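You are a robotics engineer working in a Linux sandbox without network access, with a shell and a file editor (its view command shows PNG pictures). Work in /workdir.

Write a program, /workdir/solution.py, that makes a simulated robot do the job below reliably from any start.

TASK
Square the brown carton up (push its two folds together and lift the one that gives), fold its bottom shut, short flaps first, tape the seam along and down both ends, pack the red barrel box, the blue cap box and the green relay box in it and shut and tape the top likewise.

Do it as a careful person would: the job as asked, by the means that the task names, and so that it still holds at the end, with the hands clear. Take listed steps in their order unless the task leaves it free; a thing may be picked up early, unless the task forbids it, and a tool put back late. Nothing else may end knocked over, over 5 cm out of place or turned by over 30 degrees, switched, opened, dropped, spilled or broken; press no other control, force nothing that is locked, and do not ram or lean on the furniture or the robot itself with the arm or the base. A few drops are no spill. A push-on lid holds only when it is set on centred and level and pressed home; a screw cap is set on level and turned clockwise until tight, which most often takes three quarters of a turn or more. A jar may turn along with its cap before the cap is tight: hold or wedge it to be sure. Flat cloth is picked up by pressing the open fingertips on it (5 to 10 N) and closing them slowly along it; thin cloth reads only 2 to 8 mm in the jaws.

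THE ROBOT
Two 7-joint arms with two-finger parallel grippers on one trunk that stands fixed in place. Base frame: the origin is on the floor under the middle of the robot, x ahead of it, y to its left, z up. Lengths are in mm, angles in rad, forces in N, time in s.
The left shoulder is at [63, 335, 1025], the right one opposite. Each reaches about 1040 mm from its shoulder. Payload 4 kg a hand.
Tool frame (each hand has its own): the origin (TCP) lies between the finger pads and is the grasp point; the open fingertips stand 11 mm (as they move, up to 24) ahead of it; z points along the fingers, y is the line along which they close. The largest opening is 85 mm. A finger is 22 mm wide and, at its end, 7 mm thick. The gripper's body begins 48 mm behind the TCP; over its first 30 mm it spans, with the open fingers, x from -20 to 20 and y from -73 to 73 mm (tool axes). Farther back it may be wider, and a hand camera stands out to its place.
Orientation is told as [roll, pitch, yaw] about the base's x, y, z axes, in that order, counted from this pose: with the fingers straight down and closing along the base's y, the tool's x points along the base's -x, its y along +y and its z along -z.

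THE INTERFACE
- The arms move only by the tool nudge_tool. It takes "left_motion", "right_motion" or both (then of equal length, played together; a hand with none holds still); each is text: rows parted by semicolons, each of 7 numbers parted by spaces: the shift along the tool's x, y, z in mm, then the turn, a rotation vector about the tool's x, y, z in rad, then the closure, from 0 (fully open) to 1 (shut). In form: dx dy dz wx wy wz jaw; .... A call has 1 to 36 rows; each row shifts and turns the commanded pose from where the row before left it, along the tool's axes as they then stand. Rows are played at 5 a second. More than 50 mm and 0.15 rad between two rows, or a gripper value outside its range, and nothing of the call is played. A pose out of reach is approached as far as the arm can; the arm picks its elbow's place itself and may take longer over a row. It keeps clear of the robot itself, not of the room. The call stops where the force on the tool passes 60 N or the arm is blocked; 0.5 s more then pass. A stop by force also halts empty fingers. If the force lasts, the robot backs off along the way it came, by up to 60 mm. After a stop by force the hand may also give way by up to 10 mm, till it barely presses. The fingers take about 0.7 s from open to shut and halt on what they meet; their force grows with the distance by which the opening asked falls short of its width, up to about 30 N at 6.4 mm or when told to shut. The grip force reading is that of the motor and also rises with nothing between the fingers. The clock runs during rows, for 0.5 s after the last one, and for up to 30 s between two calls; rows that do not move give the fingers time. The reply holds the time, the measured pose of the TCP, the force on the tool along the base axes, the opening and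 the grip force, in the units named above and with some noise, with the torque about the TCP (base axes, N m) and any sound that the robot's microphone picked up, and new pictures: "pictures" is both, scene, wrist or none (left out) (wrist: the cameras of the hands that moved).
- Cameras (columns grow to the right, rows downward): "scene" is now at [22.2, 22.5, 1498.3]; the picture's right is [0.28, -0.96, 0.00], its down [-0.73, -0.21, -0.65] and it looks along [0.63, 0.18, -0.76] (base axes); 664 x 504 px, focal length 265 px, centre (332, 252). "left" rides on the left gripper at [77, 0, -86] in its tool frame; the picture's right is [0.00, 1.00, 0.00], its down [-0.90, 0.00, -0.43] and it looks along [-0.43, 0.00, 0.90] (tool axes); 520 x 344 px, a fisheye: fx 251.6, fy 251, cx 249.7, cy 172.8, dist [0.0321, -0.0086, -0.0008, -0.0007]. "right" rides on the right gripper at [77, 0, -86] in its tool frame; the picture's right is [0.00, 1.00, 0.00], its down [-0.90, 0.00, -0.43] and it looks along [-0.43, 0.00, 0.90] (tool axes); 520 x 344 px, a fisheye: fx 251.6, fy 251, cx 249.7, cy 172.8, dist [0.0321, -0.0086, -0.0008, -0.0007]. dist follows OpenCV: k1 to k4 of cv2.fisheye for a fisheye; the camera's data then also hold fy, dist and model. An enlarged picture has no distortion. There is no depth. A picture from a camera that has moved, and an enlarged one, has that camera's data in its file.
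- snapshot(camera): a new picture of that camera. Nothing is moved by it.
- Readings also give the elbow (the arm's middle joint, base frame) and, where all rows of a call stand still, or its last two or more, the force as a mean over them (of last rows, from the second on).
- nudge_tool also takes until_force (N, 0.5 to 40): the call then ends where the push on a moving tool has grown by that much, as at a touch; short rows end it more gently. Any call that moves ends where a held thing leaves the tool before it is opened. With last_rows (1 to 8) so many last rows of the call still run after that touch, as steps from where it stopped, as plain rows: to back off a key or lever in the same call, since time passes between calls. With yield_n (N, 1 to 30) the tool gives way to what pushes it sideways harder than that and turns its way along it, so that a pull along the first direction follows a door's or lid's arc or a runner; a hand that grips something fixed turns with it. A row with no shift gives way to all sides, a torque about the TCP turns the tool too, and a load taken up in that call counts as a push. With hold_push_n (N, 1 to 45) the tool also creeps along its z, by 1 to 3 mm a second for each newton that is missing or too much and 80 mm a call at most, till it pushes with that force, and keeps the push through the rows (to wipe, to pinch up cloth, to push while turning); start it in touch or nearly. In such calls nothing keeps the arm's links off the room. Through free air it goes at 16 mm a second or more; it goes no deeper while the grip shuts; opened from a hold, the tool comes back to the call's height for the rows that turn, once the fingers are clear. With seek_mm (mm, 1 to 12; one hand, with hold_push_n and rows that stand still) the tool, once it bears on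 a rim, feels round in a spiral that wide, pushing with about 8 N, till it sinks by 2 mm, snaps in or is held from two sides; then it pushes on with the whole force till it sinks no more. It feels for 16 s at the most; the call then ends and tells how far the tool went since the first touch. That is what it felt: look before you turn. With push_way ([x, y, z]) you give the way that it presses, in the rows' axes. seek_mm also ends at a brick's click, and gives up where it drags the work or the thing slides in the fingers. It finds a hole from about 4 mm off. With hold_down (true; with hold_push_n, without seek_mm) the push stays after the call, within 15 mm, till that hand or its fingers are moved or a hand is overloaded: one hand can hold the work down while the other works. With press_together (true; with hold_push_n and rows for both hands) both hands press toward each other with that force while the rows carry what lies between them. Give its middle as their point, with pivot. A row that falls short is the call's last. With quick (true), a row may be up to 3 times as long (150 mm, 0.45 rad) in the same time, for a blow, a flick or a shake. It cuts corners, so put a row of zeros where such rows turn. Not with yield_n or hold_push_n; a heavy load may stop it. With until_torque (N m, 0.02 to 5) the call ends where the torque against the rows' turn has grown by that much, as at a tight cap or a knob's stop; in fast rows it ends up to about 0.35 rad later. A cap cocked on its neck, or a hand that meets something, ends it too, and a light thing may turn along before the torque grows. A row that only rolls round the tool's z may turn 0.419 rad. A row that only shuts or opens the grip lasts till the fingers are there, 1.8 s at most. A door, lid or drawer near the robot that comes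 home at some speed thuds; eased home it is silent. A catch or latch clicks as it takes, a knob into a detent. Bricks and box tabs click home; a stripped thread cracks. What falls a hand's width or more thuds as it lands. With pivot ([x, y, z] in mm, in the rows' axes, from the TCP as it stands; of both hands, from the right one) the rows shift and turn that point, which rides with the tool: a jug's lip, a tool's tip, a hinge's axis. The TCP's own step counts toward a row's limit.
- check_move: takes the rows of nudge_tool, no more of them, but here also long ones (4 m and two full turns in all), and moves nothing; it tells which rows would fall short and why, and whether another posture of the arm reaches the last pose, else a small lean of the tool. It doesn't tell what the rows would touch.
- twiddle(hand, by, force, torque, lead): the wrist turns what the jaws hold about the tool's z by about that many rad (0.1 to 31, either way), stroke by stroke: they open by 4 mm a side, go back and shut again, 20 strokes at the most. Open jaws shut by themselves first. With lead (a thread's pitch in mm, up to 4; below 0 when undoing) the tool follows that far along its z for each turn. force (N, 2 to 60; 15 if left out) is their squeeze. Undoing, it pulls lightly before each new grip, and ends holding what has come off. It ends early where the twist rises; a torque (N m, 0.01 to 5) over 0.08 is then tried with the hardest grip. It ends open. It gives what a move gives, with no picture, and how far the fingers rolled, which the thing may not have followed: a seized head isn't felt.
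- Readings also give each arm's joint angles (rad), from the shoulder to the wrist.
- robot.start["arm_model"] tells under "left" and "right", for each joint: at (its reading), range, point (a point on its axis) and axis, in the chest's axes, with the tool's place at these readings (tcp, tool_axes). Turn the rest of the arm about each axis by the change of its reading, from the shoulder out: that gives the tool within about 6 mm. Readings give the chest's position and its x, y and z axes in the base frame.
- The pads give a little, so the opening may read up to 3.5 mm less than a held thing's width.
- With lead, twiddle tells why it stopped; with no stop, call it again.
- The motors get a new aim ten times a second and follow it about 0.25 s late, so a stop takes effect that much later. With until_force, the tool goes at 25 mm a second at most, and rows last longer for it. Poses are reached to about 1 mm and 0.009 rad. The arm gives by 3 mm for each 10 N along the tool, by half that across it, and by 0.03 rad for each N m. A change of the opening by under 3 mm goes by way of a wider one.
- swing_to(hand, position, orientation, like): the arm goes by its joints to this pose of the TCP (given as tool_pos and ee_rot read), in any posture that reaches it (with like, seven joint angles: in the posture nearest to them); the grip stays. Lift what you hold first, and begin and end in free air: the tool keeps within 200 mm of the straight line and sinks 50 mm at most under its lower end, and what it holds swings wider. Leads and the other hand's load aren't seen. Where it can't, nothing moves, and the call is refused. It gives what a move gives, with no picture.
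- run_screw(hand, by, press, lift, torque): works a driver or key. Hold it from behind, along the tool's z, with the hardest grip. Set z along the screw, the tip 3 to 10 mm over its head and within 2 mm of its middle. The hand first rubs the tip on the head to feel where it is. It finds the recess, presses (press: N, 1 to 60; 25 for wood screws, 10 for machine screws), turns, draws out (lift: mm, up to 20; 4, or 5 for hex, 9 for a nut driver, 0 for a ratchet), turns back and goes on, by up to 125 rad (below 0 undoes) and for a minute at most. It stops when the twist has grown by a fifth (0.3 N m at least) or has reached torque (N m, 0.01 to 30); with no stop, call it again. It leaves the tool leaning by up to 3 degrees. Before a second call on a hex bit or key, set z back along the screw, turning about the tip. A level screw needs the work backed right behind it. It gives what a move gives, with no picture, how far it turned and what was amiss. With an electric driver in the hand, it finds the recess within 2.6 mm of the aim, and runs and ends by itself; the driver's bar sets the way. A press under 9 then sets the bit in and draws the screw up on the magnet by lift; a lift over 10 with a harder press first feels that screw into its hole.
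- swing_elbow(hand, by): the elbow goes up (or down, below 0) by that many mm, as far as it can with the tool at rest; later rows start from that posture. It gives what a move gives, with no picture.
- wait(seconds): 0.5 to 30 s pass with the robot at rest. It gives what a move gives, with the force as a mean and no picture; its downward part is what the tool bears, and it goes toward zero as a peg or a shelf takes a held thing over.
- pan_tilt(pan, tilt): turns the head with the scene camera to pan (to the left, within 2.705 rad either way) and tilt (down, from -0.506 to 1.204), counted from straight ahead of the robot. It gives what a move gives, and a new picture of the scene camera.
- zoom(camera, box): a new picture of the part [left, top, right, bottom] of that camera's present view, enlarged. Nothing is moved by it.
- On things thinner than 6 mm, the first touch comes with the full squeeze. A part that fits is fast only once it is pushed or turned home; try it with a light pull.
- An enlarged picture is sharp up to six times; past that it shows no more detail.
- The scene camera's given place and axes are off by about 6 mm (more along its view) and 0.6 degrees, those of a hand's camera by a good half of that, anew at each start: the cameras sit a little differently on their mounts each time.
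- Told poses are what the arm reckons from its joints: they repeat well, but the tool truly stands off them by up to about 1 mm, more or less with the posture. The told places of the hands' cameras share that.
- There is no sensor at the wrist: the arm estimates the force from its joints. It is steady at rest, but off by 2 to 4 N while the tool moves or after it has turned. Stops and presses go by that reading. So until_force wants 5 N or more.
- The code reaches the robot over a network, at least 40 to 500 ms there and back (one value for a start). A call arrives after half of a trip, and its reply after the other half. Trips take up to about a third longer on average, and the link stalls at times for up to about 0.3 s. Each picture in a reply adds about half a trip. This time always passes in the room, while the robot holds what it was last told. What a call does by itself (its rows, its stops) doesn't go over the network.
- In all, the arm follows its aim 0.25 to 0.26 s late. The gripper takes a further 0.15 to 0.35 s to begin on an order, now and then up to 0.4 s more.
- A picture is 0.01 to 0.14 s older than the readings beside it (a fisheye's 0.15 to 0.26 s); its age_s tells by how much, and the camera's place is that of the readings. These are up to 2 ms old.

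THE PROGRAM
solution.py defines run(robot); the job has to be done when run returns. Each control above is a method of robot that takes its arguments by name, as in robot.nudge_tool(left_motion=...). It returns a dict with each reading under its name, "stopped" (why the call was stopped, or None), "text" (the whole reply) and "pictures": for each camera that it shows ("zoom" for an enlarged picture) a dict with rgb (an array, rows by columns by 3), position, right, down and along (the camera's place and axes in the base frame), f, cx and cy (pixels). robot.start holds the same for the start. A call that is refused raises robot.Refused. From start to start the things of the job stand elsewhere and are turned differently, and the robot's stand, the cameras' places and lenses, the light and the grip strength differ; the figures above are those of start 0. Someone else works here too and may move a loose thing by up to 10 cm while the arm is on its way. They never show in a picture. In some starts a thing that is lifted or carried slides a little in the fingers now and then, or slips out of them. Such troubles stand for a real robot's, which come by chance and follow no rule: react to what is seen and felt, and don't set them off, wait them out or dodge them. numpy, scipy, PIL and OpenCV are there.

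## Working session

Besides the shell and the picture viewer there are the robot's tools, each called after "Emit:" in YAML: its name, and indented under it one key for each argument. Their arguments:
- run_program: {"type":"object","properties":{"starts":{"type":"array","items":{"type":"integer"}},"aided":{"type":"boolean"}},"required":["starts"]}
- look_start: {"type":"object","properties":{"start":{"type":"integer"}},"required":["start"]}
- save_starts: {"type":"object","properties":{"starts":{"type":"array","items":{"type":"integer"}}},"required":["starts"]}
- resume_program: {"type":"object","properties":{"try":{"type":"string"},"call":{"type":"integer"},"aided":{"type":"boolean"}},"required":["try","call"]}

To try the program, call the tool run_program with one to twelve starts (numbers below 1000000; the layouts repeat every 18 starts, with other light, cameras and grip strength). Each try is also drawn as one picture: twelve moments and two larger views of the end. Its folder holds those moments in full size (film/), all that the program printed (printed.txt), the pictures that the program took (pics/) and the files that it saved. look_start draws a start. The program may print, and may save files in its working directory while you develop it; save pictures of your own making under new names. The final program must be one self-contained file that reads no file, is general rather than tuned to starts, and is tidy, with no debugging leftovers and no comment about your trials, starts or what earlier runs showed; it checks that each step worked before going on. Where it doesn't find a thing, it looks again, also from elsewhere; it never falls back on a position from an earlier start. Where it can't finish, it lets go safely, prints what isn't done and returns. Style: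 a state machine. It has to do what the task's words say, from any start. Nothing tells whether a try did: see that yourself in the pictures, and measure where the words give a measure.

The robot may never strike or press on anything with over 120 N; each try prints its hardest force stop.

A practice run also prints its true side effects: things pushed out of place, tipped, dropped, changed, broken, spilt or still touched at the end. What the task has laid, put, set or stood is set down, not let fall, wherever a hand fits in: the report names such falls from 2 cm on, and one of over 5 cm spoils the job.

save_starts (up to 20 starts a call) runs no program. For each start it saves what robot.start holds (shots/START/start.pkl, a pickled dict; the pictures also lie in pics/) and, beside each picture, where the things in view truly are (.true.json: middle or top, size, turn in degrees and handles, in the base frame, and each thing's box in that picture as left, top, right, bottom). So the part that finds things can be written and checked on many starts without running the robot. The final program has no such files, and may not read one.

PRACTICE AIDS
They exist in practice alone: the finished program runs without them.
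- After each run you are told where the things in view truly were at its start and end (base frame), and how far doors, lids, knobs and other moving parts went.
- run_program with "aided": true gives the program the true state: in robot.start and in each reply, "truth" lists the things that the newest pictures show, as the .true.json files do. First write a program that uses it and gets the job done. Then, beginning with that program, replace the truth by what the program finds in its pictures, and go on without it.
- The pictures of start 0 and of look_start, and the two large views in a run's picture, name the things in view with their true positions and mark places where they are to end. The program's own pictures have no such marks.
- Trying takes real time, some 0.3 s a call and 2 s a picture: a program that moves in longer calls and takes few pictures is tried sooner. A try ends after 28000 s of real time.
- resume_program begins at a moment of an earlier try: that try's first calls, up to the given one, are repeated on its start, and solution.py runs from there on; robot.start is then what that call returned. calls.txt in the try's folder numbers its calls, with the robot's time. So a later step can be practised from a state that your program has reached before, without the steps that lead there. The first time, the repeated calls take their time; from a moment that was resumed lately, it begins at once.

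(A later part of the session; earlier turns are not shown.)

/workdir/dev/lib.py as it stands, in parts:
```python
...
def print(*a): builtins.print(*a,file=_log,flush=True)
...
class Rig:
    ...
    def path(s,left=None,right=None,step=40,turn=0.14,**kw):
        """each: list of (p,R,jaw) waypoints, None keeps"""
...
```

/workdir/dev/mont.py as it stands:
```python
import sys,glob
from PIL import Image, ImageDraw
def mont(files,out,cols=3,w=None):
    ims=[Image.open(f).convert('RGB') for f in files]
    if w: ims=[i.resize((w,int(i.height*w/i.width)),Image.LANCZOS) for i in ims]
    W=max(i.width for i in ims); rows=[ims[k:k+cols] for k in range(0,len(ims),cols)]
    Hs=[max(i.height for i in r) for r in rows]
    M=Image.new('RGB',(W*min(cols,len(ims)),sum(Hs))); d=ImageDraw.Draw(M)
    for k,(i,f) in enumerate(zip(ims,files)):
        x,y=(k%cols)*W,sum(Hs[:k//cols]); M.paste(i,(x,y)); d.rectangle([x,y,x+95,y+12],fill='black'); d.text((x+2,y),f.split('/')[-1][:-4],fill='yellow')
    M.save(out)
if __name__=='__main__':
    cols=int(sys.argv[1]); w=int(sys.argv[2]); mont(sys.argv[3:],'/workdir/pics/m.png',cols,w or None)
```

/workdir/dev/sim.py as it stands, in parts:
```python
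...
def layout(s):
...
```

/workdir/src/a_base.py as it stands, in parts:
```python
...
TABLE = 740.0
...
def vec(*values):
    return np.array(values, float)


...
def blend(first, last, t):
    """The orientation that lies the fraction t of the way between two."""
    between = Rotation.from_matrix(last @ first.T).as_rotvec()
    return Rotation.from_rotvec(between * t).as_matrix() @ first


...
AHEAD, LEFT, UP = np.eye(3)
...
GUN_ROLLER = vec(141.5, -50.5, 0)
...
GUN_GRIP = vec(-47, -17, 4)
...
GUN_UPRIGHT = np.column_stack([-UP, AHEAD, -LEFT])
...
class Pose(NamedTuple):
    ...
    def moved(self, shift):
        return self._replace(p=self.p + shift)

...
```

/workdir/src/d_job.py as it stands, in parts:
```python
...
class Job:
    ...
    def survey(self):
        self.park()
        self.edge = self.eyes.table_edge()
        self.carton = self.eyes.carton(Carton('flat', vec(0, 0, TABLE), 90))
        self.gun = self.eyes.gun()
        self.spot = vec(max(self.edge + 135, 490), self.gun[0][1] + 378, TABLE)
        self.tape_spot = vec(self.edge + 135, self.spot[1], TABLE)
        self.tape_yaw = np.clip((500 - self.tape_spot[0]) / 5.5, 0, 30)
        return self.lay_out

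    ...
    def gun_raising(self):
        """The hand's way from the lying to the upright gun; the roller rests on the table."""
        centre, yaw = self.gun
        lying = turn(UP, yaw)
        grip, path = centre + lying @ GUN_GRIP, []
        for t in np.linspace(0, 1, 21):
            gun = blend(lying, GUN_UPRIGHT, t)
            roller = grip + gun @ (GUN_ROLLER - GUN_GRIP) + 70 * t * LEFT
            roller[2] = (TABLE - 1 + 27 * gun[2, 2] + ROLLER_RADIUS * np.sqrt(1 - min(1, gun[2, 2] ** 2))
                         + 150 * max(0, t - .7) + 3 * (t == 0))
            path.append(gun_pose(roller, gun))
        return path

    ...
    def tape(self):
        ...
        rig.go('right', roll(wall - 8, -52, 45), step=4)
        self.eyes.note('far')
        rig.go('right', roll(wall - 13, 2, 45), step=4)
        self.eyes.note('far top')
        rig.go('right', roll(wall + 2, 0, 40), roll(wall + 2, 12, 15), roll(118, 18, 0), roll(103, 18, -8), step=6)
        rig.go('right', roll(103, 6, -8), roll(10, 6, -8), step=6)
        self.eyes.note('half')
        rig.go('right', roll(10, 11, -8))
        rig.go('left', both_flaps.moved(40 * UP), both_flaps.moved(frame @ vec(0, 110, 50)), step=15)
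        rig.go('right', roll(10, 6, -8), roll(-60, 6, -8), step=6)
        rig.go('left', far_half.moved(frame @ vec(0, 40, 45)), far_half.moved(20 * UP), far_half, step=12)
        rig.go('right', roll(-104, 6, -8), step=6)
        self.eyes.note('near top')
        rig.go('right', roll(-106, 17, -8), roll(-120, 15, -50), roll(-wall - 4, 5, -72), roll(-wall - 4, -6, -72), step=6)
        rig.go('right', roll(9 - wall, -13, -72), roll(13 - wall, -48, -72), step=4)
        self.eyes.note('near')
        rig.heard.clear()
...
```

```bash
cd /workdir && cat dev/stub.py dev/main.py dev/build.sh dev/sim.py dev/show.sh
```

```text
import builtins, pickle
_log=open('log.txt','w')
def log(*a): builtins.print(*a,file=_log,flush=True)
np.set_printoptions(precision=1,suppress=True,linewidth=200)
_call=Rig.call; TRUTH={}; NC=[0]; SAVED=[]
def call(s,control,**kw):
    o=_call(s,control,**kw); NC[0]+=1
    for t in o.get('truth') or []: TRUTH[t['name'].replace('brown carton ','')]=t
    if o.get('stopped'): log('  STOP',o['stopped'][:60])
    return o
Rig.call=call
I=lambda v:','.join('%.0f'%x for x in v)
class Eyes:
    def __init__(s,rig): s.rig=rig; s.fake=getattr(rig.robot,'LAYOUT',None); s.panned=False
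    def look(s):
        if s.fake: TRUTH.update(s.fake); return
        if not s.panned: s.rig.call('pan_tilt',pan=0,tilt=.9); s.panned=True
        else: s.rig.call('snapshot',camera='scene')
    def table_edge(s): s.look(); return TRUTH['red tape gun']['centre'][0]-214
    def gun(s,prior=None): s.look(); t=TRUTH['red tape gun']; log('gun',t['centre'],t['yaw']); return vec(*t['centre']),t['yaw']
    def box(s,n):
        t=[t for k,t in TRUTH.items() if k.startswith(n) and k.endswith('box')][0]; return vec(*t['centre'][:2],TABLE),t['yaw']
    def carton(s,c):
        if s.fake and c.place[0]: return c
        s.look(); T=TRUTH; cur={t['name'].replace('brown carton ','') for t in s.rig.reply.get('truth') or []}
        if c.stance=='flat': t=T['brown carton']; r=c._replace(place=vec(*t['centre'][:2],TABLE),yaw=t['yaw']+180)
        elif c.stance=='on end': return c
        else:
            e='bottom' if c.stance=='inverted' else 'top'; pv={n:vec(*T[f'{n} {e} flap']['pivot']) for n in('front','back','left','right') if f'{n} {e} flap' in cur}
            m=(pv['front']+pv['back'])/2; m[2]=TABLE; v=pv['front']-pv['back']; u=pv.get('left',pv.get('right'))
            yaw=c.yaw if u is None else c.yaw+wrap(np.degrees(np.arctan2(*(u-m)[1::-1]))-c.yaw,180)
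            r=c._replace(place=m,yaw=yaw,shear=wrap(yaw+90-np.degrees(np.arctan2(v[1],v[0])),180))
        log('seen',r.stance,r.place-c.place,'yaw %.1f shear %.1f'%(r.yaw,r.shear)); return r
    def show(s,P,half=70):
        if s.fake: return
        c=s.rig.call('snapshot',camera='scene')['pictures']['scene']; d=P-c['position']; z=d@c['along']; u,v=c['cx']+c['f']*(d@c['right'])/z,c['cy']+c['f']*(d@c['down'])/z
        s.rig.call('zoom',camera='scene',box=[u-half,v-half*.76,u+half,v+half*.76])
    def note(s,tag):
        if s.fake: return
        s.look(); g=s.rig; out=[]
        for t in sorted(g.reply.get('truth') or [],key=lambda t:t['name']):
            n=t['name'].replace('brown carton ','')
            if 'now' in t and abs(t['now'])>2.5 and n not in('right wall','back wall'): out.append(''.join(w[0] for w in n.split()).upper().replace('BF','b').replace('TF','t')+'=%.0f'%t['now'])
            elif n=='brown carton': out.insert(0,'C%s y%g t%s'%(I(t['centre']),t['yaw'],t['tilt']))
        log(' ',tag,*['%s e%s F%s w%.0f |'%(h[0],I(g.lag(h)),I(g.force(h)),g.width(h)) for h in HANDS],*out,*g.heard); g.heard.clear()
    def state(s,job,state):
        log('==',state.__name__,'call',NC[0],'t=%.0f'%s.rig.reply['time_s']); s.rig.robot.state=state.__name__
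        SAVED.append((NC[0],state.__name__,{k:(tuple(v) if k=='carton' and v else pickle.loads(pickle.dumps(v))) for k,v in vars(job).items() if k not in('rig','eyes')},{h:s.rig.aim[h].jaw for h in HANDS})); pickle.dump(SAVED,open('saved.pkl','wb'))


def run(robot):
    job=Job(robot); state=job.survey
    if RESUME:
        n,name,d,jaw=pickle.loads(RESUME); NC[0]=n; vars(job).update(d); job.carton=Carton(*job.carton); state=getattr(job,name)
        for h in HANDS: job.rig.aim[h]=job.rig.aim[h].gripping(jaw[h])
    job.run(state)
#!/bin/bash
# build.sh [RUN STATE [nth]] : development build, optionally resuming at a saved state
cd /workdir; cat src/a_base.py src/b_rig.py src/c_model.py dev/stub.py src/d_job.py dev/main.py > solution.py
python3 - "$@" <<'PY'
import sys,glob,pickle
r=None
if len(sys.argv)>2:
    d=glob.glob('runs/%s*'%sys.argv[1])[0]; S=[s for s in pickle.load(open(d+'/saved.pkl','rb')) if s[1]==sys.argv[2]][int(sys.argv[3]) if len(sys.argv)>3 else 0]; r=pickle.dumps(S); print(d,'call',S[0])
open('solution.py','a').write('RESUME=%r\n'%r)
PY
"""offline kinematic run of the job on all layouts: python3 dev/sim.py [layouts]"""
import sys,os,pickle,json,glob,traceback,numpy as np
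os.chdir('/tmp'); W='/workdir/'
ns={}
for f in ('src/a_base.py','src/b_rig.py','src/c_model.py','dev/stub.py','src/d_job.py'): exec(compile(open(W+f).read(),W+f,'exec'),ns)
globals().update({k:v for k,v in ns.items() if not k.startswith('__')})
def layout(s):
    T={}
    for f in glob.glob(W+f'shots/{s}/pics/*.true.json'):
        d=json.load(open(f)); d=d if isinstance(d,list) else d.get('things',d)
        for t in d: T[t['name']]=t
    T.setdefault('brown carton',dict(centre=[500,50,742],yaw=-90))
    g={0:(609,-331),1:(509,-331),8:(509,-331),15:(609,-381),16:(559,-381)}.get(s)
    if g: T['red tape gun']=dict(centre=[*g,769],yaw=10)
    T.setdefault('leaflet',dict(centre=[T['red tape gun']['centre'][0]+285,-60,873],yaw=-85))
    return T
BODY=np.array([(0,0,10,15),(0,45,-50,28),(0,-45,-50,28),(82,0,-100,22),(-42,0,-104,20),(0,0,-130,42),(0,0,-220,42),(0,0,-309,48)],float)
class Fake:
    class Refused(Exception): pass
    def __init__(s,n):
        s.o=pickle.load(open(W+f'shots/{n}/start.pkl','rb')); s.start=dict(s.o); s.LAYOUT=layout(n); s.A={h:Arm(h,s.o) for h in HANDS}
        s.q={h:np.array(s.o[h+'_joint angles']) for h in HANDS}; s.P={h:Pose(np.array(s.o[h+'_tool_pos']),Rotation.from_euler('xyz',s.o[h+'_ee_rot']).as_matrix()@NEUTRAL,0) for h in HANDS}; s.m={}; s.state=''; s.ne=0
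    def out(s):
        for h in HANDS: s.o[h+'_tool_pos']=list(s.P[h].p); s.o[h+'_ee_rot']=list(Rotation.from_matrix(s.P[h].R@NEUTRAL).as_euler('xyz')); s.o[h+'_joint angles']=list(s.q[h])
        return dict(s.o,stopped=None,text='heard: snap',time_s=0)
    def rec(s,k,v):
        if v<s.m.get(k,(1e9,))[0]: s.m[k]=(v,s.state)
    def check(s):
        B={}; T=s.LAYOUT; g=np.array(T['red tape gun']['centre'])
        for h in HANDS:
            p,R,P,_=s.A[h].forward(s.q[h]); B[h]=np.vstack([np.c_[p+BODY[:,:3]@R.T,BODY[:,3]],np.c_[np.linspace(P[5],P[3],6),np.full(6,48)]])
            s.rec('j6'+h[0],s.q[h][5]*100); s.rec('far',733-s.A[h].stretch(Pose(p,R,0))); s.rec('near',s.A[h].stretch(Pose(p,R,0))-243)
            s.rec('table',(B[h][3:,2]-B[h][3:,3]-TABLE).min())
        s.rec('gap',(np.linalg.norm(B['left'][:,None,:3]-B['right'][:,:3],axis=2)-B['left'][:,None,3]-B['right'][:,3]).min())
        s.rec('wall',(g[1]+916-B['left'][:,1]-B['left'][:,3]).min()); A=np.vstack(list(B.values()))
        if s.job.rig.held['right']: G=R@GUN_HAND.T; A=np.vstack([A,np.r_[p+G@(GUN_ROLL-GUN_GRIP),58],np.r_[p+G@(vec(-145,-17,0)-GUN_GRIP),15]]); s.rec('handle_x',A[-1,0])
        L=(A[:,:3]-T['leaflet']['centre'])@turn(UP,T['leaflet']['yaw']+90); u=np.clip((L[:,0]+97)*.451+(L[:,2]+133)*.892,0,297)
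        s.rec('leaf',(np.linalg.norm(L-np.c_[u*.451-97,np.clip(L[:,1],-210,210),u*.892-133],axis=1)-A[:,3]).min())
    def nudge_tool(s,**kw):
        rows={h:[np.array(r.split(),float) for r in kw[h+'_motion'].split(';')] for h in HANDS if h+'_motion' in kw}
        for i in range(len(list(rows.values())[0])):
            for h in rows:
                r=rows[h][i]; p,R,_=s.P[h]; assert np.linalg.norm(r[:3])<=50 and np.linalg.norm(r[3:6])<=.15
                s.P[h]=Pose(p+R@r[:3],R@Rotation.from_rotvec(r[3:6]).as_matrix(),0); s.q[h]=s.A[h].follow(s.q[h],s.P[h])
            s.check()
        return s.out()
    def swing_to(s,hand,position,orientation,like):
        s.P[hand]=Pose(np.array(position),Rotation.from_euler('xyz',orientation).as_matrix()@NEUTRAL,0); q=s.A[hand].follow(np.array(like),s.P[hand]); assert q is not None,'swing'
        for x in np.linspace(s.q[hand],q,8): s.q[hand]=x; s.check()
        return s.out()
    def swing_elbow(s,hand,by):
        s.ne+=1; q=s.A[hand].posture(s.P[hand])
        if s.q[hand][5]<0: q[4:]=np.radians(wrap(np.degrees(q[4:])*(1,-1,1)+(180,0,180)))
        q=s.A[hand].follow(.75*q+.25*s.q[hand],s.P[hand])
        if q is not None: s.q[hand]=q
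        return s.out()
    def __getattr__(s,n): return lambda **kw: s.out()
def one(n):
    f=Fake(n); TRUTH.clear(); NC[0]=0; job=f.job=Job(f); msg=''
    try: job.run(job.survey)
    except Exception as e: msg='FAIL %s %s line %s'%(f.state,e,[t.lineno for t in traceback.extract_tb(e.__traceback__) if 'd_job' in t.filename][1:])
    lim=dict(j6l=5,j6r=5,far=10,near=10,table=40,gap=25,wall=30,leaf=20,handle_x=60)
    return '%d n%d/%d %s '%(n,NC[0],f.ne,msg)+' '.join('%s=%.0f(%s)'%(k,*v) for k,v in f.m.items() if v[0]<lim[k])
if __name__=='__main__':
    import multiprocessing as mp
    for r in mp.Pool(2).imap(one,[int(a) for a in sys.argv[1:]] or range(18)): print(r,flush=True)
#!/bin/bash
# usage: show.sh cols width pattern
cd /workdir; date; D=$(ls -d runs/*|tail -1); cat $D/log.txt | sed -E 's/ (RW|BW)=[-0-9.]+//g; s/ [BFLR][bt]=-?[01](\.[0-9])?\b//g; s/ +/ /g; s/M\[[^]]*\]//g; s/\[\(.front.*//'; [ -n "$1" ] && python3 dev/mont.py $1 $2 $(ls $D/pics/*${3}.png | tail -${4:-12})
```

```bash
cd /workdir && cat dev/steps.py; cat runs/035_start3/printed.txt | head -50; ls runs/035_start3 runs/035_start3/*/ | head -60
```

```text
def square(g,shift=80,dwell=10):
    T=g.T
    c=V(*T['brown carton']['centre']); c[2]=740; A=rz(T['brown carton']['yaw']+90)
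    P=lambda x,y,z: c+A@V(x,y,z)
    RL=A@rz(-90)@R0; RR=A@rz(90)@R0
    g.swing('left',P(0,150,220),RL,[0.3,0.6,0,1.5,0,1.0,-1.9])
    g.swing('right',P(0,-290,220),RR,[0.2,0.6,0,1.5,0,1.0,-1.3])
    g.path([(P(0,128,40),None,0.35),(P(0,128,21),)],[(P(0,-280,40),None,0.35),(P(0,-280,21),)])
    g.path([(P(0,121-20,20),)],[(P(0,-271+20,19),)],step=5)
    def pose(th,pre,tilt):
        sh=shift*(1-cosd(min(th,90)))
        r=P(0,-sh-110-150*cosd(th)-3.2*sind(th)-11+pre,21+150*(sind(th)-sind(2))-np.clip(th-50,0,15))
        Rl=A@rx(-tilt)@rz(-90)@R0
        l=P(0,-sh+110+3.2*sind(th)-pre,1+22*sind(tilt))-Rl@V(-11,0,20)
        return (l,Rl),(r,)
    W=[pose(*a) for a in ((6,20,0),(12,16,0),(20,10,0),(30,5,0),(45,2,0),(60,0,5),(75,0,15),(90,0,30),(93,0,30))]
    g.path([w[0] for w in W],[w[1] for w in W],step=8)
    g.tr('arc'); C=P(0,-shift,76)
    g.path(right=[sq_pose('right',C+35*UP,A,113.2,0,70),sq_pose('right',C,A,113.2,-45)],step=10); g.tr('r'); g.st()
    g.path(left=[sq_pose('left',C-55*UP,A,121,0,55),sq_pose('left',C,A,123,-45)],step=10,pictures='scene'); g.tr('l'); g.st(); g.q()
    return C,A
def sq_pose(h,C,F,half,a,beta=42,jaw=0.18):
    n=V(0,-SG[h],0); u=ry(a)@UP
    R=F@frame_zx(n*cosd(beta)-u*sind(beta),-u)
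    return (C+F@(-n*half)-R@V(-11,0,lead(jaw)),R,jaw)
def tumble(g,C0,F0,C1,F1,half,a0,a1,zmax,gap=25,shear=0):
    g.path(*both(lambda h:[sq_pose(h,C0,F0,half-6,a0)]),step=6); g.st('squeezed'); g.tr()
    rv=Rot.from_matrix(F1@F0.T).as_rotvec()
    def w(h,t,z=None):
        C=C0+(C1-C0)*t
        if z is not None: C[2]=z
        return sq_pose(h,C,Rot.from_rotvec(rv*t).as_matrix()@F0,half-6,a0+(a1-a0)*t)
    g.path(*both(lambda h:[w(h,t,740+zmax) for t in np.linspace(0,1,16)]+[w(h,1,C1[2]+8)]),step=15,pictures='scene'); g.st('turned'); g.tr(); g.q()
    if shear:
        def sh(h,d):
            p,R,j=w(h,1,C1[2]+20); return p+F1@V(SG[h]*110*sind(d),-SG[h]*110*(1-cosd(d)),0),R,j
        g.path(*both(lambda h:[sh(h,d) for d in np.linspace(0,shear,7)]),pictures='scene'); g.tr('over'); g.st()
        g.path(*both(lambda h:[sh(h,d) for d in np.linspace(shear,0,7)])); g.tr('back')
    g.path(*both(lambda h:[w(h,1)]),step=3); g.st('down')
    g.path(*both(lambda h:[sq_pose(h,C1,F1,half+gap,a1)]),step=6)
    g.path(*both(lambda h:[sq_pose(h,C1+80*UP,F1,half+gap+30,0,50)]),pictures='scene'); g.tr('free')
def stand_pose(g,end):
    T=g.T; pv={n:V(*T[n+' '+end+' flap']['pivot']) for n in('front','back','left','right')}
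    c=sum(pv.values())/4; c[2]=740
    u=unit((pv['left']-pv['right'])*V(1,1,0)); v=unit((pv['back']-pv['front'])*V(1,1,0))
    print('pose',c,np.degrees(np.arctan2(u[1],u[0])).round(1),np.degrees(np.arctan2(v[1],v[0])).round(1),[(n,pv[n][2],T[n+' '+end+' flap']['time']) for n in pv])
    return c,np.degrees(np.arctan2(u[1],u[0])),np.degrees(np.arctan2(v[1],v[0]))
def pinch_pose(h,c,au,av,z,jaw):
    # au: direction right wall -> left wall; av: front -> back
    s=SG[h]; v=V(cosd(av),sind(av),0); tilt=25 if h=='left' else 0
    R=frame_zx(-UP*cosd(tilt)+v*sind(tilt),v)
    return (c+s*111.6*V(cosd(au),sind(au),0)+z*UP,R,jaw)
def fold_pose(Hn,d,th,r,lean,off=0,cam=None):
    f=UP*cosd(th)+d*sind(th); n=UP*sind(th)-d*cosd(th)
    R=frame_zx(-UP*cosd(lean)+d*sind(lean),-d if cam is None else cam)
    return (Hn+r*f+n*(1.6+off+11*abs(cosd(th+lean)))-R[:,2]*24,R,1)
def fold_pair(g,c,half,z,r,lean,end,pics='scene'):
    P=lambda h,th,off=0: fold_pose(c+V(0,SG[h]*half,z),V(0,-SG[h],0),th,r,lean,off)
    up=lambda w,dz:(w[0]+dz*UP,)+w[1:]
    g.path(*both(lambda h:[up(P(h,0,25),70),P(h,0,25)]))
    g.path(*both(lambda h:[P(h,th) for th in np.linspace(0,end,14)]),step=12,pictures=pics); g.st('folded'); g.tr()
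    g.wait(12); g.tr()
    g.path(*both(lambda h:[P(h,th) for th in np.linspace(end,end*.5,7)]+[up(P(h,end*.5),110)]),pictures=pics); g.tr('released')
def long_pinch(h,c,yaw,z,jaw):
    A=rz(yaw); return (c+A@V(-SG[h]*76.6,SG[h]*70,z),A@rz(-90)@R0,jaw)
GH=ry(18)@rz(180)@R0; GP=V(-47-141.5,-17+50.5,4); GV=np.column_stack([[0,0,-1],[1,0,0],[0,-1,0]])
def gun_pose(r,a): G=ry(a)@GV; return (r+G@GP,G@GH)
def gt(g,tag):
    T=g.T; t=T['red tape gun']; R=rot_of(g.last['right_ee_rot'])@GH.T; p=V(*g.last['right_tool_pos']); C=V(*t['centre']); d=V(*t['handles'][0])-C
    a=np.degrees(np.arctan2(d[0],d[2]))+10.5; r=C+ry(a)@GV@V(141.5,-50.5,0); c=(V(*T['front bottom flap']['pivot'])+V(*T['back bottom flap']['pivot']))/2+V(0,0,1.6)
    g.st(str(tag)+' slip%s roller%s a%.0f c%s B%s F%s'%((R.T@(C-p)-V(47,17,-4)).round(0),(r-c).round(0),a,c,T['back bottom flap']['now'],T['front bottom flap']['now']),['right'])
def take_gun(g):
    G0=rz(10); r0=V(*g.T['red tape gun']['centre'])+G0@V(141.5,-50.5,0)
    g.sw('right',r0+G0@GP+200*UP,G0@GH)
    g.path(right=[(r0+G0@GP+30*UP,None,0.4),(r0+G0@GP,)]); g.go('right',jaw=1)
    rv=Rot.from_matrix(GV@G0.T).as_rotvec(); W=[]
    for t in np.linspace(0,1,21)[1:]:
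        G=Rot.from_rotvec(rv*t).as_matrix()@G0; cz=G[2,2]
        r=r0+(V(600,-270,0)-r0)*t; r[2]=739+27*cz+12*np.sqrt(1-cz*cz)+max(0,t-0.7)*150
        W.append((r+G@GP,G@GH))
    g.path(right=W,step=12); gt(g,'up')
def drag(g,c1):
    T=g.T; c=V(*T['brown carton']['centre']); c[2]=740; y0=T['brown carton']['yaw']+90
    def w(h,t,z):
        A=rz(y0*(1-t)); return (c+(c1-c)*t+A@V(0,-75+SG[h]*150,20+z),A@rz(-90*SG[h])@R0,0.35)
    for h in HANDS: g.sw(h,*w(h,0,200)[:2])
    g.path(*both(lambda h:[w(h,0,25)])); g.path(*both(lambda h:[w(h,0,3)]),step=5); g.st('pressed')
    g.path(*both(lambda h:[w(h,t,3) for t in np.linspace(0,1,6)]),step=12); g.st('dragged')
    g.path(*both(lambda h:[w(h,1,60)]),pictures='scene'); g.tr()
def square2(g,c):
    P=lambda x,y,z: c+V(x,y,z)
    g.path([(P(0,128,60),None,0.35),(P(0,128,21),)],[(P(0,-280,60),None,0.35),(P(0,-280,21),)])
    g.path([(P(0,121-20,20),)],[(P(0,-271+20,19),)],step=5)
    def pose(th,pre,tilt):
        r=P(0,-110-150*cosd(th)-3.2*sind(th)-11+pre,21+150*(sind(th)-sind(2))-np.clip(th-40,0,22))
        Rl=rx(-tilt)@rz(-90)@R0
        l=P(0,110+3.2*sind(th)-pre,1+22*sind(tilt))-Rl@V(-11,0,20)
        return (l,Rl),(r,)
    W=[pose(*a) for a in ((6,20,0),(12,16,0),(20,10,0),(30,5,0),(45,2,0),(60,0,5),(75,0,15),(88,0,28))]
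    g.path([w[0] for w in W],[w[1] for w in W],step=8,pictures='scene'); g.tr('arc'); g.st()
    g.wait(10)
    W=[pose(*a) for a in ((75,0,15),(60,0,5),(46,0,0))]
    g.path([w[0] for w in W],[w[1] for w in W],step=8,pictures='scene'); g.tr('back')
    def lp(th,gap):
        F=rx(90-th); return sq_pose('left',P(0,111.6,1.6)+F@V(0,-111.6,75),F,113.2+gap,-45)
    g.path(left=[(g.p['left']+V(0,8,15),),(g.p['left']+V(0,8,70),)],pictures='scene'); g.tr('left off')
    g.path(left=[lp(46,25),lp(46,1)],step=10,pictures='scene'); g.tr('left on')
    ths=(53,60,68,75,82,88)
    g.path([lp(t,1) for t in ths],[pose(t,0,0)[1] for t in ths],step=8,pictures='scene'); g.tr('again'); g.st()
    C=P(0,0,76.6)
    g.path(right=[sq_pose('right',C+35*UP,np.eye(3),114,0,70),sq_pose('right',C,np.eye(3),113.2,-45)],step=10,pictures='scene'); g.tr('r'); g.st(); g.q()
    return C
Traceback (most recent call last):
  File "solution.py", line 277, in run
    tumble(g,C,I,V(500,-50,864),I,113.2,-45,45,155)
    ~~~~~~^^^^^^^^^^^^^^^^^^^^^^^^^^^^^^^^^^^^^^^^^
  File "solution.py", line 193, in tumble
    g.path(*both(lambda h:[w(h,t,740+zmax) for t in np.linspace(0,1,16)]+[w(h,1,C1[2]+8)]),step=15,pictures='scene'); g.st('turned'); g.tr(); g.q()
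    ~~~~~~^^^^^^^^^^^^^^^^^^^^^^^^^^^^^^^^^^^^^^^^^^^^^^^^^^^^^^^^^^^^^^^^^^^^^^^^^^^^^^^^^^^^^^^^^^^^^^^^^^^^^^^^^^
  File "solution.py", line 108, in path
    if err>0.02: print('UNREACHABLE',h,k,n,q,dense[h][k][0]); raise RuntimeError('reach')
                                                              ^^^^^^^^^^^^^^^^^^^^^^^^^^^
RuntimeError: reach
runs/035_start3:
calls.txt
film
film.png
log.txt
pics
printed.txt
solution.py
states.pkl

runs/035_start3/film/:
00_0s.png
01_16s.png
02_29s.png
03_37s.png
04_47s.png
05_63s.png
06_64s.png
07_69s.png
08_77s.png
09_84s.png
10_88s.png
11_95s.png

runs/035_start3/pics/:
000_left.json
000_left.png
000_right.json
000_right.png
000_scene.json
000_scene.png
001_scene.json
001_scene.png
010_scene.json
010_scene.png
011_scene.json
011_scene.png
019_scene.json
019_scene.png
022_scene.json
022_scene.png
023_scene.json
023_scene.png
024_scene.json
024_scene.png
025_scene.json
025_scene.png
031_scene.json
031_scene.png
037_scene.json
037_scene.png
```

View /workdir/start0/pics/000_scene.png

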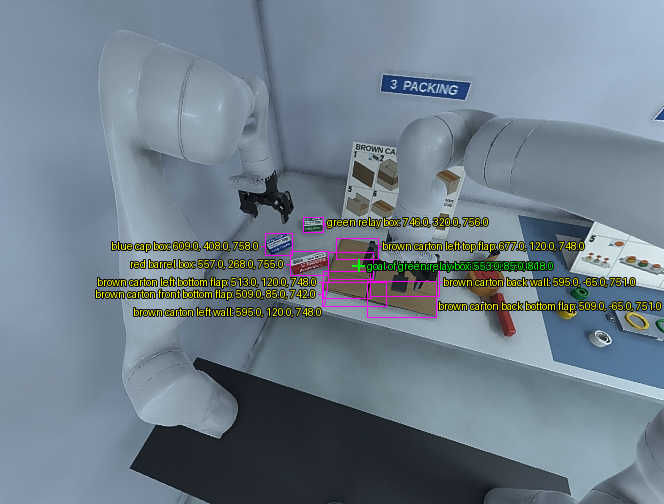

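```bash
cd /workdir && cat > /tmp/lay.py <<'E'
import sys; sys.path.insert(0,'/workdir/dev')
from sim import *
for n in range(18):
    T=layout(n); f=lambda k:'%s %4.0f %4.0f %4.0f'%(k[:5],*T[k]['centre'][:2],T[k]['yaw']) if k in T else k[:5]+'    -    -    -'
    print('%2d'%n,' | '.join(f(k) for k in('red tape gun','brown carton','leaflet','red barrel box','blue cap box','green relay box')))
E
python3 /tmp/lay.py; time python3 dev/sim.py
```

```text
 0 red t  609 -331   10 | brown  595   85  -90 | leafl  894  -60  -85 | red b  557  268  126 | blue   609  408  -42 | green  746  320  -67
 1 red t  509 -331   10 | brown  529  109  -77 | leafl  794  -60  -85 | red b  394  294   75 | blue   565  398 -170 | green  695  322  142
 2 red t  609 -331   10 | brown  609   67  -90 | leafl  919   10  -90 | red b  492  369  170 | blue   788  323  -32 | green  647  330  145
 3 red t  559 -431   10 | brown  538    5  -93 | leafl  857 -103  -84 | red b  413  304  -98 | blue   616  315   71 | green  580  183 -177
 4 red t  559 -431   10 | brown  535   33 -113 | leafl  840  -31  -83 | red b  441  229  166 | blue   605  215   99 | green  744  297  -71
 5 red t  509 -431   10 | brown  495  -15  -90 | leafl  819  -90  -90 | red b  408  259   60 | blue   473  152  174 | green  650  190  -86
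 6 red t  559 -381   10 | brown  587   12  -73 | leafl  844  -60  -85 | red b  417  188  -97 | blue   542  264  111 | green  701  217   92
 7 red t  459 -431   10 | brown  490  -68  -98 | leafl  791  -39  -85 | red b  333  208   59 | blue   597  111  -18 | green  452  251 -124
 8 red t  509 -331   10 | brown  500   50  -90 | leafl  794  -60  -85 | red b  365  296  135 | blue   455  422  -97 | green  561  238   43
 9 red t  559 -431   10 | brown  551   53  -79 | leafl  905   26  -82 | red b  478  290   69 | blue   631  294  142 | green  708  152   85
10 red t  659 -381   10 | brown  626   -5  -75 | leafl  944  -60  -85 | red b  527  199 -140 | blue   683  193   76 | green  681  364  117
11 red t  559 -331   10 | brown  575   83  -88 | leafl  864  -58  -87 | red b  414  363  124 | blue   538  273  -45 | green  631  390   80
12 red t  559 -431   10 | brown  543  -37  -82 | leafl  915  -79  -88 | red b  487  283   91 | blue   633  301 -160 | green  591  153 -147
13 red t  559 -381   10 | brown  537  -40  -83 | leafl  844  -60  -85 | red b  618  138    4 | blue   691  259   36 | green  572  396  120
14 red t  459 -431   10 | brown  458  -50  -99 | leafl  772 -105  -86 | red b  501  179    8 | blue   470  330   57 | green  652  195  164
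15 red t  609 -381   10 | brown  580   37 -104 | leafl  894  -60  -85 | red b  504  275 -138 | blue   727  192  -81 | green  621  336  100
16 red t  559 -381   10 | brown  531   34 -111 | leafl  862  -48  -87 | red b  466  266  100 | blue   579  229  -95 | green  692  207  -34
17 red t  559 -431   10 | brown  586  -57 -106 | leafl  869  -90  -90 | red b  476  281   37 | blue   609  271  152 | green  622  111   76
0 n85/3 FAIL take_gun a pose is out of reach of the right arm line [249] far=9(turn_to_tape) gap=19(fold_short)
1 n233/8 FAIL tape a pose is out of reach of the left arm line [279] j6l=-18(tape) near=-1(tape) j6r=4(square) gap=1(fold_short) leaf=-27(tape) handle_x=48(tape)
2 n86/3 FAIL take_gun a pose is out of reach of the right arm line [249] far=9(turn_to_tape) gap=19(fold_short)
3 n84/3 FAIL take_gun a pose is out of reach of the right arm line [249] gap=19(fold_short)
4 n85/3 FAIL take_gun a pose is out of reach of the right arm line [249] gap=19(fold_short)
5 n84/3 FAIL take_gun a pose is out of reach of the right arm line [249] gap=19(fold_short)
6 n84/3 FAIL take_gun a pose is out of reach of the right arm line [249] gap=19(fold_short)
7 n84/3 FAIL take_gun a pose is out of reach of the right arm line [249] gap=19(fold_short) wall=7(fold_long)
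8 n233/8 FAIL tape a pose is out of reach of the left arm line [279] j6l=-18(tape) near=-0(tape) j6r=4(square) gap=1(fold_short) wall=27(survey) leaf=-27(tape) handle_x=48(tape)
9 n84/3 FAIL take_gun a pose is out of reach of the right arm line [249] gap=19(fold_short)
10 n59/2 FAIL turn_to_tape swing line [219, 202] gap=19(fold_short)
11 n251/8  j6l=-12(tape) far=10(fold_short) near=4(tape) j6r=4(square) gap=1(fold_short) leaf=-4(tape)
12 n85/3 FAIL take_gun a pose is out of reach of the right arm line [249] gap=19(fold_short)
13 n85/3 FAIL take_gun a pose is out of reach of the right arm line [249] gap=19(fold_short)
14 n85/3 FAIL take_gun a pose is out of reach of the right arm line [249] gap=19(fold_short) wall=7(fold_long)
15 n86/4 FAIL take_gun a pose is out of reach of the right arm line [249] gap=19(fold_short)
16 n85/3 FAIL take_gun a pose is out of reach of the right arm line [249] gap=19(fold_short)
17 n84/3 FAIL take_gun a pose is out of reach of the right arm line [249] gap=19(fold_short)
real	0m15.525s
user	0m29.925s
sys	0m0.189s
```

```bash
cd /workdir && python3 - <<'E'
import re
p='src/d_job.py'; s=open(p).read()
s=s.replace("""        grip, path = centre + lying @ GUN_GRIP, []
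        for t in np.linspace(0, 1, 21):
            gun = blend(lying, GUN_UPRIGHT, t)
            roller = grip + gun @ (GUN_ROLLER - GUN_GRIP) + 70 * t * LEFT
""","""        path = []
        for t in np.linspace(0, 1, 21):
            gun = blend(lying, GUN_UPRIGHT, t)
            roller = centre + lying @ GUN_ROLLER + t * vec(-150, 180, 0)
""")
s=s.replace("self.spot = vec(max(self.edge + 135, 490), self.gun[0][1] + 378, TABLE)","self.spot = vec(max(self.edge + 130, 490), self.gun[0][1] + 378, TABLE)")
s=s.replace("both_flaps.moved(frame @ vec(0, 110, 50)), step=15)","far_half.moved(frame @ vec(-90, 85, 50)), step=15)")
open(p,'w').write(s)
E
time python3 dev/sim.py
```

```text
0 n198/6 FAIL fold_short swing line [186, 175] gap=19(fold_short) leaf=13(tape)
1 n253/8  j6l=-91(lay_gun_down) near=-1(tape) j6r=4(square) gap=1(fold_short) leaf=-27(tape) handle_x=48(tape)
2 n201/7 FAIL fold_short swing line [186, 175] gap=19(fold_short)
3 n205/10 FAIL fold_short swing line [186, 175] near=-4(tape) gap=19(fold_short)
4 n198/6 FAIL fold_short swing line [186, 175] near=-4(tape) gap=19(fold_short) leaf=18(tape)
5 n252/7  j6l=-79(lay_gun_down) near=2(tape) gap=2(fold_short) leaf=1(tape) handle_x=48(tape)
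6 n197/6 FAIL fold_short swing line [186, 175] near=-3(tape) gap=19(fold_short) leaf=13(tape)
7 n250/6  j6l=-86(tape) gap=2(fold_short) wall=7(fold_long) leaf=6(tape) handle_x=17(tape)
8 n253/8  j6l=-91(lay_gun_down) near=-0(tape) j6r=4(square) gap=1(fold_short) wall=27(survey) leaf=-27(tape) handle_x=48(tape)
9 n203/9 FAIL fold_short swing line [186, 175] near=-4(tape) gap=19(fold_short)
10 n59/2 FAIL turn_to_tape swing line [219, 202] gap=19(fold_short)
11 n253/8  j6l=-12(tape) far=10(fold_short) near=4(tape) j6r=4(square) gap=1(fold_short) leaf=-4(tape)
12 n202/8 FAIL fold_short swing line [186, 175] near=-4(tape) gap=19(fold_short)
13 n200/7 FAIL fold_short swing line [186, 175] near=-3(tape) gap=19(fold_short) leaf=13(tape)
14 n115/3 FAIL turn_over swing line [312] gap=19(fold_short) wall=7(fold_long) leaf=15(tape) handle_x=17(tape)
15 n119/10 FAIL lay_gun_down a pose is out of reach of the right arm line [299] gap=19(fold_short) leaf=17(tape)
16 n198/6 FAIL fold_short swing line [186, 175] near=-3(tape) gap=19(fold_short)
17 n203/9 FAIL fold_short swing line [186, 175] near=-4(tape) gap=19(fold_short)
real	0m30.020s
user	0m57.804s
sys	0m0.257s
```

```bash
cd /workdir && dev/build.sh
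```

```text
(no output)
```

Emit:
run_program:
  starts: [3]
  aided: true

```text
start 3: the program crashed; ended at 17 s after 2 calls; force stops 0; side effects: none; picture: runs/036_start3/film.png
truly, at the start (base frame, mm): brown carton middle [538.0, 5.0, 742.0], turned -93.0 degrees; red barrel box middle [413.0, 304.0, 755.0], turned -98.0 degrees; brown carton inside top [496.0, 7.0, 818.0], turned -93.0 degrees; blue cap box middle [616.0, 315.0, 758.0], turned 71.0 degrees; green relay box middle [580.0, 183.0, 756.0], turned -177.0 degrees; brown carton back wall middle [530.0, -145.0, 751.0], turned to 178.0 degrees (shut 90.0, open 0.0); brown carton back top flap middle [617.0, -149.0, 751.0], turned to 0.0 degrees (shut 90.0, open 0.0); brown carton back bottom flap middle [444.0, -141.0, 751.0], turned to 0.0 degrees (shut 90.0, open 0.0); brown carton left wall middle [540.0, 40.0, 748.0], turned to 2.0 degrees (shut 90.0, open 0.0); brown carton front top flap middle [624.0, 1.0, 742.0], turned to 0.0 degrees (shut 90.0, open 0.0); brown carton front bottom flap middle [452.0, 9.0, 742.0], turned to 0.0 degrees (shut 90.0, open 0.0); brown carton left top flap middle [622.0, 36.0, 748.0], turned to 0.0 degrees (shut 90.0, open 0.0); brown carton left bottom flap middle [457.0, 44.0, 748.0], turned to 0.0 degrees (shut 90.0, open 0.0); leaflet middle [857.0, -103.0, 873.0], turned -84.0 degrees; red tape gun middle [559.0, -431.0, 769.0], turned 10.0 degrees
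truly, at the end (base frame, mm): brown carton middle [538.0, 5.0, 742.0], turned -93.0 degrees; red barrel box middle [413.0, 304.0, 755.0], turned -98.0 degrees; brown carton inside top [496.0, 7.0, 818.0], turned -93.0 degrees; blue cap box middle [616.0, 315.0, 758.0], turned 71.0 degrees; green relay box middle [580.0, 183.0, 756.0], turned -177.0 degrees; red tape gun middle [559.0, -431.0, 769.0], turned 10.0 degrees; brown carton back bottom flap middle [444.0, -141.0, 751.0], turned to 0.0 degrees (shut 90.0, open 0.0); brown carton back wall middle [530.0, -145.0, 751.0], turned to 178.0 degrees (shut 90.0, open 0.0); brown carton right top flap middle [611.0, -184.0, 744.0], turned to -0.0 degrees (shut 90.0, open 0.0); brown carton back top flap middle [617.0, -149.0, 751.0], turned to 0.0 degrees (shut 90.0, open 0.0); brown carton left bottom flap middle [457.0, 44.0, 748.0], turned to 0.0 degrees (shut 90.0, open 0.0); brown carton left wall middle [540.0, 40.0, 748.0], turned to 2.0 degrees (shut 90.0, open 0.0); brown carton front bottom flap middle [452.0, 9.0, 742.0], turned to 0.0 degrees (shut 90.0, open 0.0)
truly, parts that move: brown carton back wall turns from 90 (shut) to 0 (open) degrees: 178 at the start, 178 to 178 on the way, 178 at the end; brown carton back top flap turns from 90 (shut) to 0 (open) degrees: 0 at the start, 0 to 0 on the way, 0 at the end; brown carton back bottom flap turns from 90 (shut) to 0 (open) degrees: 0 at the start, 0 to 0 on the way, 0 at the end; brown carton left wall turns from 90 (shut) to 0 (open) degrees: 2 at the start, 2 to 2 on the way, 2 at the end; brown carton front top flap turns from 90 (shut) to 0 (open) degrees: 0 at the start, 0 to 0 on the way, 0 at the end; brown carton front bottom flap turns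 from 90 (shut) to 0 (open) degrees: 0 at the start, 0 to 0 on the way, 0 at the end; brown carton left top flap turns from 90 (shut) to 0 (open) degrees: 0 at the start, 0 to 0 on the way, 0 at the end; brown carton left bottom flap turns from 90 (shut) to 0 (open) degrees: 0 at the start, 0 to 0 on the way, 0 at the end
Traceback (most recent call last):
  File "solution.py", line 769, in run
    job.run(state)
    ~~~~~~~^^^^^^^
  File "solution.py", line 761, in run
    state = state()
  File "solution.py", line 433, in survey
    self.edge = self.eyes.table_edge()
                ~~~~~~~~~~~~~~~~~~~~^^
  File "solution.py", line 368, in table_edge
    def table_edge(s): s.look(); return TRUTH['red tape gun']['centre'][0]-214
                       ~~~~~~^^
  File "solution.py", line 365, in look
    if s.fake: TRUTH.update(s.fake); return
               ~~~~~~~~~~~~^^^^^^^^
TypeError: 'function' object is not iterable
```

```bash
cd /workdir && sed -i "s/s.fake=getattr(rig.robot,'LAYOUT',None)/s.fake=vars(rig.robot).get('LAYOUT')/" dev/stub.py && dev/build.sh
```

```text
(no output)
```

Emit:
run_program:
  starts: [3]
  aided: true

```text
start 3: the program crashed; ended at 341 s after 137 calls; force stops 0; side effects: w gun is still touched; picture: runs/037_start3/film.png
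truly, at the start (base frame, mm): brown carton middle [538.0, 5.0, 742.0], turned -93.0 degrees; red barrel box middle [413.0, 304.0, 755.0], turned -98.0 degrees; brown carton inside top [496.0, 7.0, 818.0], turned -93.0 degrees; blue cap box middle [616.0, 315.0, 758.0], turned 71.0 degrees; green relay box middle [580.0, 183.0, 756.0], turned -177.0 degrees; brown carton back wall middle [530.0, -145.0, 751.0], turned to 178.0 degrees (shut 90.0, open 0.0); brown carton back top flap middle [617.0, -149.0, 751.0], turned to 0.0 degrees (shut 90.0, open 0.0); brown carton back bottom flap middle [444.0, -141.0, 751.0], turned to 0.0 degrees (shut 90.0, open 0.0); brown carton left wall middle [540.0, 40.0, 748.0], turned to 2.0 degrees (shut 90.0, open 0.0); brown carton front top flap middle [624.0, 1.0, 742.0], turned to 0.0 degrees (shut 90.0, open 0.0); brown carton front bottom flap middle [452.0, 9.0, 742.0], turned to 0.0 degrees (shut 90.0, open 0.0); brown carton left top flap middle [622.0, 36.0, 748.0], turned to 0.0 degrees (shut 90.0, open 0.0); brown carton left bottom flap middle [457.0, 44.0, 748.0], turned to 0.0 degrees (shut 90.0, open 0.0); leaflet middle [857.0, -103.0, 873.0], turned -84.0 degrees; red tape gun middle [559.0, -431.0, 769.0], turned 10.0 degrees
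truly, at the end (base frame, mm): brown carton middle [475.0, 19.0, 864.0], turned -175.0 degrees; red barrel box middle [413.0, 304.0, 755.0], turned -98.0 degrees; brown carton inside top [481.0, -57.0, 906.0], turned -175.0 degrees; blue cap box middle [616.0, 315.0, 758.0], turned 71.0 degrees; green relay box middle [580.0, 183.0, 756.0], turned -177.0 degrees; red tape gun middle [522.0, -55.0, 1073.0], turned 5.0 degrees; brown carton front bottom flap middle [478.0, -19.0, 912.0], turned to 90.3 degrees (shut 90.0, open 0.0); brown carton right bottom flap middle [407.0, -64.0, 908.0], turned to 91.1 degrees (shut 90.0, open 0.0); brown carton back bottom flap middle [483.0, -96.0, 912.0], turned to 90.4 degrees (shut 90.0, open 0.0); brown carton right wall middle [369.0, -67.0, 864.0], turned to 89.1 degrees (shut 90.0, open 0.0); brown carton left bottom flap middle [554.0, -51.0, 908.0], turned to 90.8 degrees (shut 90.0, open 0.0); brown carton back wall middle [486.0, -134.0, 864.0], turned to 90.9 degrees (shut 90.0, open 0.0); brown carton front top flap middle [475.0, 19.0, 778.0], turned to 0.8 degrees (shut 90.0, open 0.0); brown carton left wall middle [592.0, -48.0, 864.0], turned to 89.1 degrees (shut 90.0, open 0.0); brown carton right top flap middle [369.0, -67.0, 782.0], turned to 0.0 degrees (shut 90.0, open 0.0); brown carton back top flap middle [486.0, -134.0, 778.0], turned to 0.8 degrees (shut 90.0, open 0.0)
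truly, parts that move: brown carton back wall turns from 90 (shut) to 0 (open) degrees: 178 at the start, 45 to 178 on the way, 90.9 at the end; brown carton back top flap turns from 90 (shut) to 0 (open) degrees: 0 at the start, 0 to 2.2 on the way, 0.8 at the end; brown carton back bottom flap turns from 90 (shut) to 0 (open) degrees: 0 at the start, 0 to 90.4 on the way, 90.4 at the end; brown carton left wall turns from 90 (shut) to 0 (open) degrees: 2 at the start, 2 to 135 on the way, 89.1 at the end; brown carton front top flap turns from 90 (shut) to 0 (open) degrees: 0 at the start, -0.8 to 0.8 on the way, 0.8 at the end; brown carton front bottom flap turns from 90 (shut) to 0 (open) degrees: 0 at the start, -0.1 to 90.4 on the way, 90.3 at the end; brown carton left top flap turns from 90 (shut) to 0 (open) degrees: 0 at the start, 0 to 0 on the way, 0 at the end; brown carton left bottom flap turns from 90 (shut) to 0 (open) degrees: 0 at the start, 0 to 149.4 on the way, 90.8 at the end
Traceback (most recent call last):
  File "solution.py", line 769, in run
    job.run(state)
    ~~~~~~~^^^^^^^
  File "solution.py", line 761, in run
    state = state()
  File "solution.py", line 676, in tape
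    rig.go('left', both_flaps.moved(40 * UP), far_half.moved(frame @ vec(-90, 85, 50)), step=15)
    ~~~~~~^^^^^^^^^^^^^^^^^^^^^^^^^^^^^^^^^^^^^^^^^^^^^^^^^^^^^^^^^^^^^^^^^^^^^^^^^^^^^^^^^^^^^^
  File "solution.py", line 228, in go
    return self.move({hand: poses}, **options)
           ~~~~~~~~~^^^^^^^^^^^^^^^^^^^^^^^^^^
  File "solution.py", line 249, in move
    raise Trouble(stopped)
<run_path>.Trouble: stopped in row 1 (left hand): the arm was blocked (upper arm on something outside); the commanded pose is now the measured one
```

```bash
cd /workdir && dev/show.sh
```

```text
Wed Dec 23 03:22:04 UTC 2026
== survey call 0 t=0
seen flat [538. 5. 0.] yaw 87.0 shear 0.0
gun [559.0, -431.0, 769.0] 10.0
== lay_out call 5 t=18
 STOP stopped in row 3 (right hand): the held thing left the tool;
seen flat [2. 1. 0.] yaw 90.0 shear 0.0
== square call 15 t=43
 half l e-0,-0,1 F4,-2,-2 w55 | r e0,-0,-0 F2,0,2 w55 | C491,-52,742 y-90 t0 LW=46
 again l e-0,1,-1 F5,1,-3 w71 | r e0,-1,1 F2,-3,3 w55 | C493,-46,742 y-90 t0 LW=86
 squeeze l e-1,1,-0 F4,1,-3 w70 | r e1,-2,0 F4,-1,4 w70 | C492,-49,742 y-90 t0 LW=88
 squeezed l e0,6,-2 F5,8,-4 w71 | r e1,-5,-0 F2,-7,3 w71 | C493,-51,742 y-90 t0 LW=89
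 turned l e0,6,-0 F2,10,-4 w70 | r e1,-6,-0 F4,-11,0 w70 | C416,-52,876 y-89 t90 LW=89
 STOP stopped in row 4 (right hand): the held thing left the tool;
== true_up call 45 t=117
seen inverted [3. 1.5 0. ] yaw 96.7 shear 27.9
 pinched l e-0,-0,0 F6,-6,-3 w4 | r e0,1,-0 F3,2,3 w4 | C423,-25,864 y-82 t90 LW=61
 past l e-1,1,0 F4,-2,-2 w4 | r e1,-1,-0 F5,-2,3 w4 | C422,-84,866 y-109 t90 LW=135
 square l e-0,0,1 F6,-4,-1 w43 | r e-0,-0,0 F3,2,1 w43 | C415,-53,864 y-89 t90 LW=89
== fold_short call 66 t=162
 folded l e0,-3,2 F6,-6,-0 w0 | r e0,3,2 F3,2,6 w0 | C416,-51,864 y-89 t90 Lb=148 LW=89 Rb=150
 released l e0,1,0 F5,-1,-2 w0 | r e-0,0,0 F2,-1,2 w0 | C415,-51,864 y-89 t90 Lb=91 LW=89 Rb=91
== turn_to_tape call 76 t=197
 pinched l e0,-0,-0 F4,-1,-2 w4 | r e-0,0,0 F2,0,3 w4 | C413,-50,864 y-90 t90 Lb=91 LW=89 Rb=91
 turned l e-0,0,1 F4,-3,-3 w43 | r e-0,0,1 F3,1,1 w43 | C477,25,864 y-176 t90 Lb=90 LW=89 Rb=91
== fold_long call 87 t=222
 folded l e2,1,6 F4,4,6 w0 | r e1,-1,5 F2,-3,9 w0 | C479,19,864 y-175 t90 Bb=90 Fb=88 Lb=90 LW=88 Rb=91
 released l e0,1,-0 F6,-1,-4 w0 | r e-0,0,0 F2,0,2 w0 | C477,18,864 y-175 t90 Bb=53 Fb=53 Lb=90 LW=88 Rb=91
== take_gun call 97 t=254
gun [559.0, -431.0, 769.0] 10.0
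== tape call 110 t=289
seen inverted [ 1.5 -5.5 0. ] yaw 5.4 shear 2.0
 held l e1,-3,9 F-4,-1,14 w86 | r e1,0,-0 F1,0,-3 w22 | C477,19,864 y-175 t90 Bb=90 Fb=90 Lb=90 LW=88 Rb=91
 far l e1,-2,9 F-4,-1,14 w87 | r e3,-1,1 F9,-0,-4 w22 | C476,19,864 y-175 t90 Bb=90 Fb=90 Lb=90 LW=88 Rb=91
 far top l e-0,-2,9 F-5,0,16 w87 | r e4,-1,2 F9,0,-6 w22 | C473,17,865 y-175 t90 Bb=90 Fb=90 Lb=90 LW=89 Rb=91 rip rip
 half l e1,-3,8 F-3,-1,13 w87 | r e-0,1,5 F2,0,7 w22 | C475,18,864 y-175 t90 Bb=90 Fb=90 Lb=91 LW=89 Rb=91 rip rip rip
 STOP stopped in row 3 (left hand): the held thing left the tool; 
 STOP stopped in row 1 (left hand): the arm was blocked (upper arm
```

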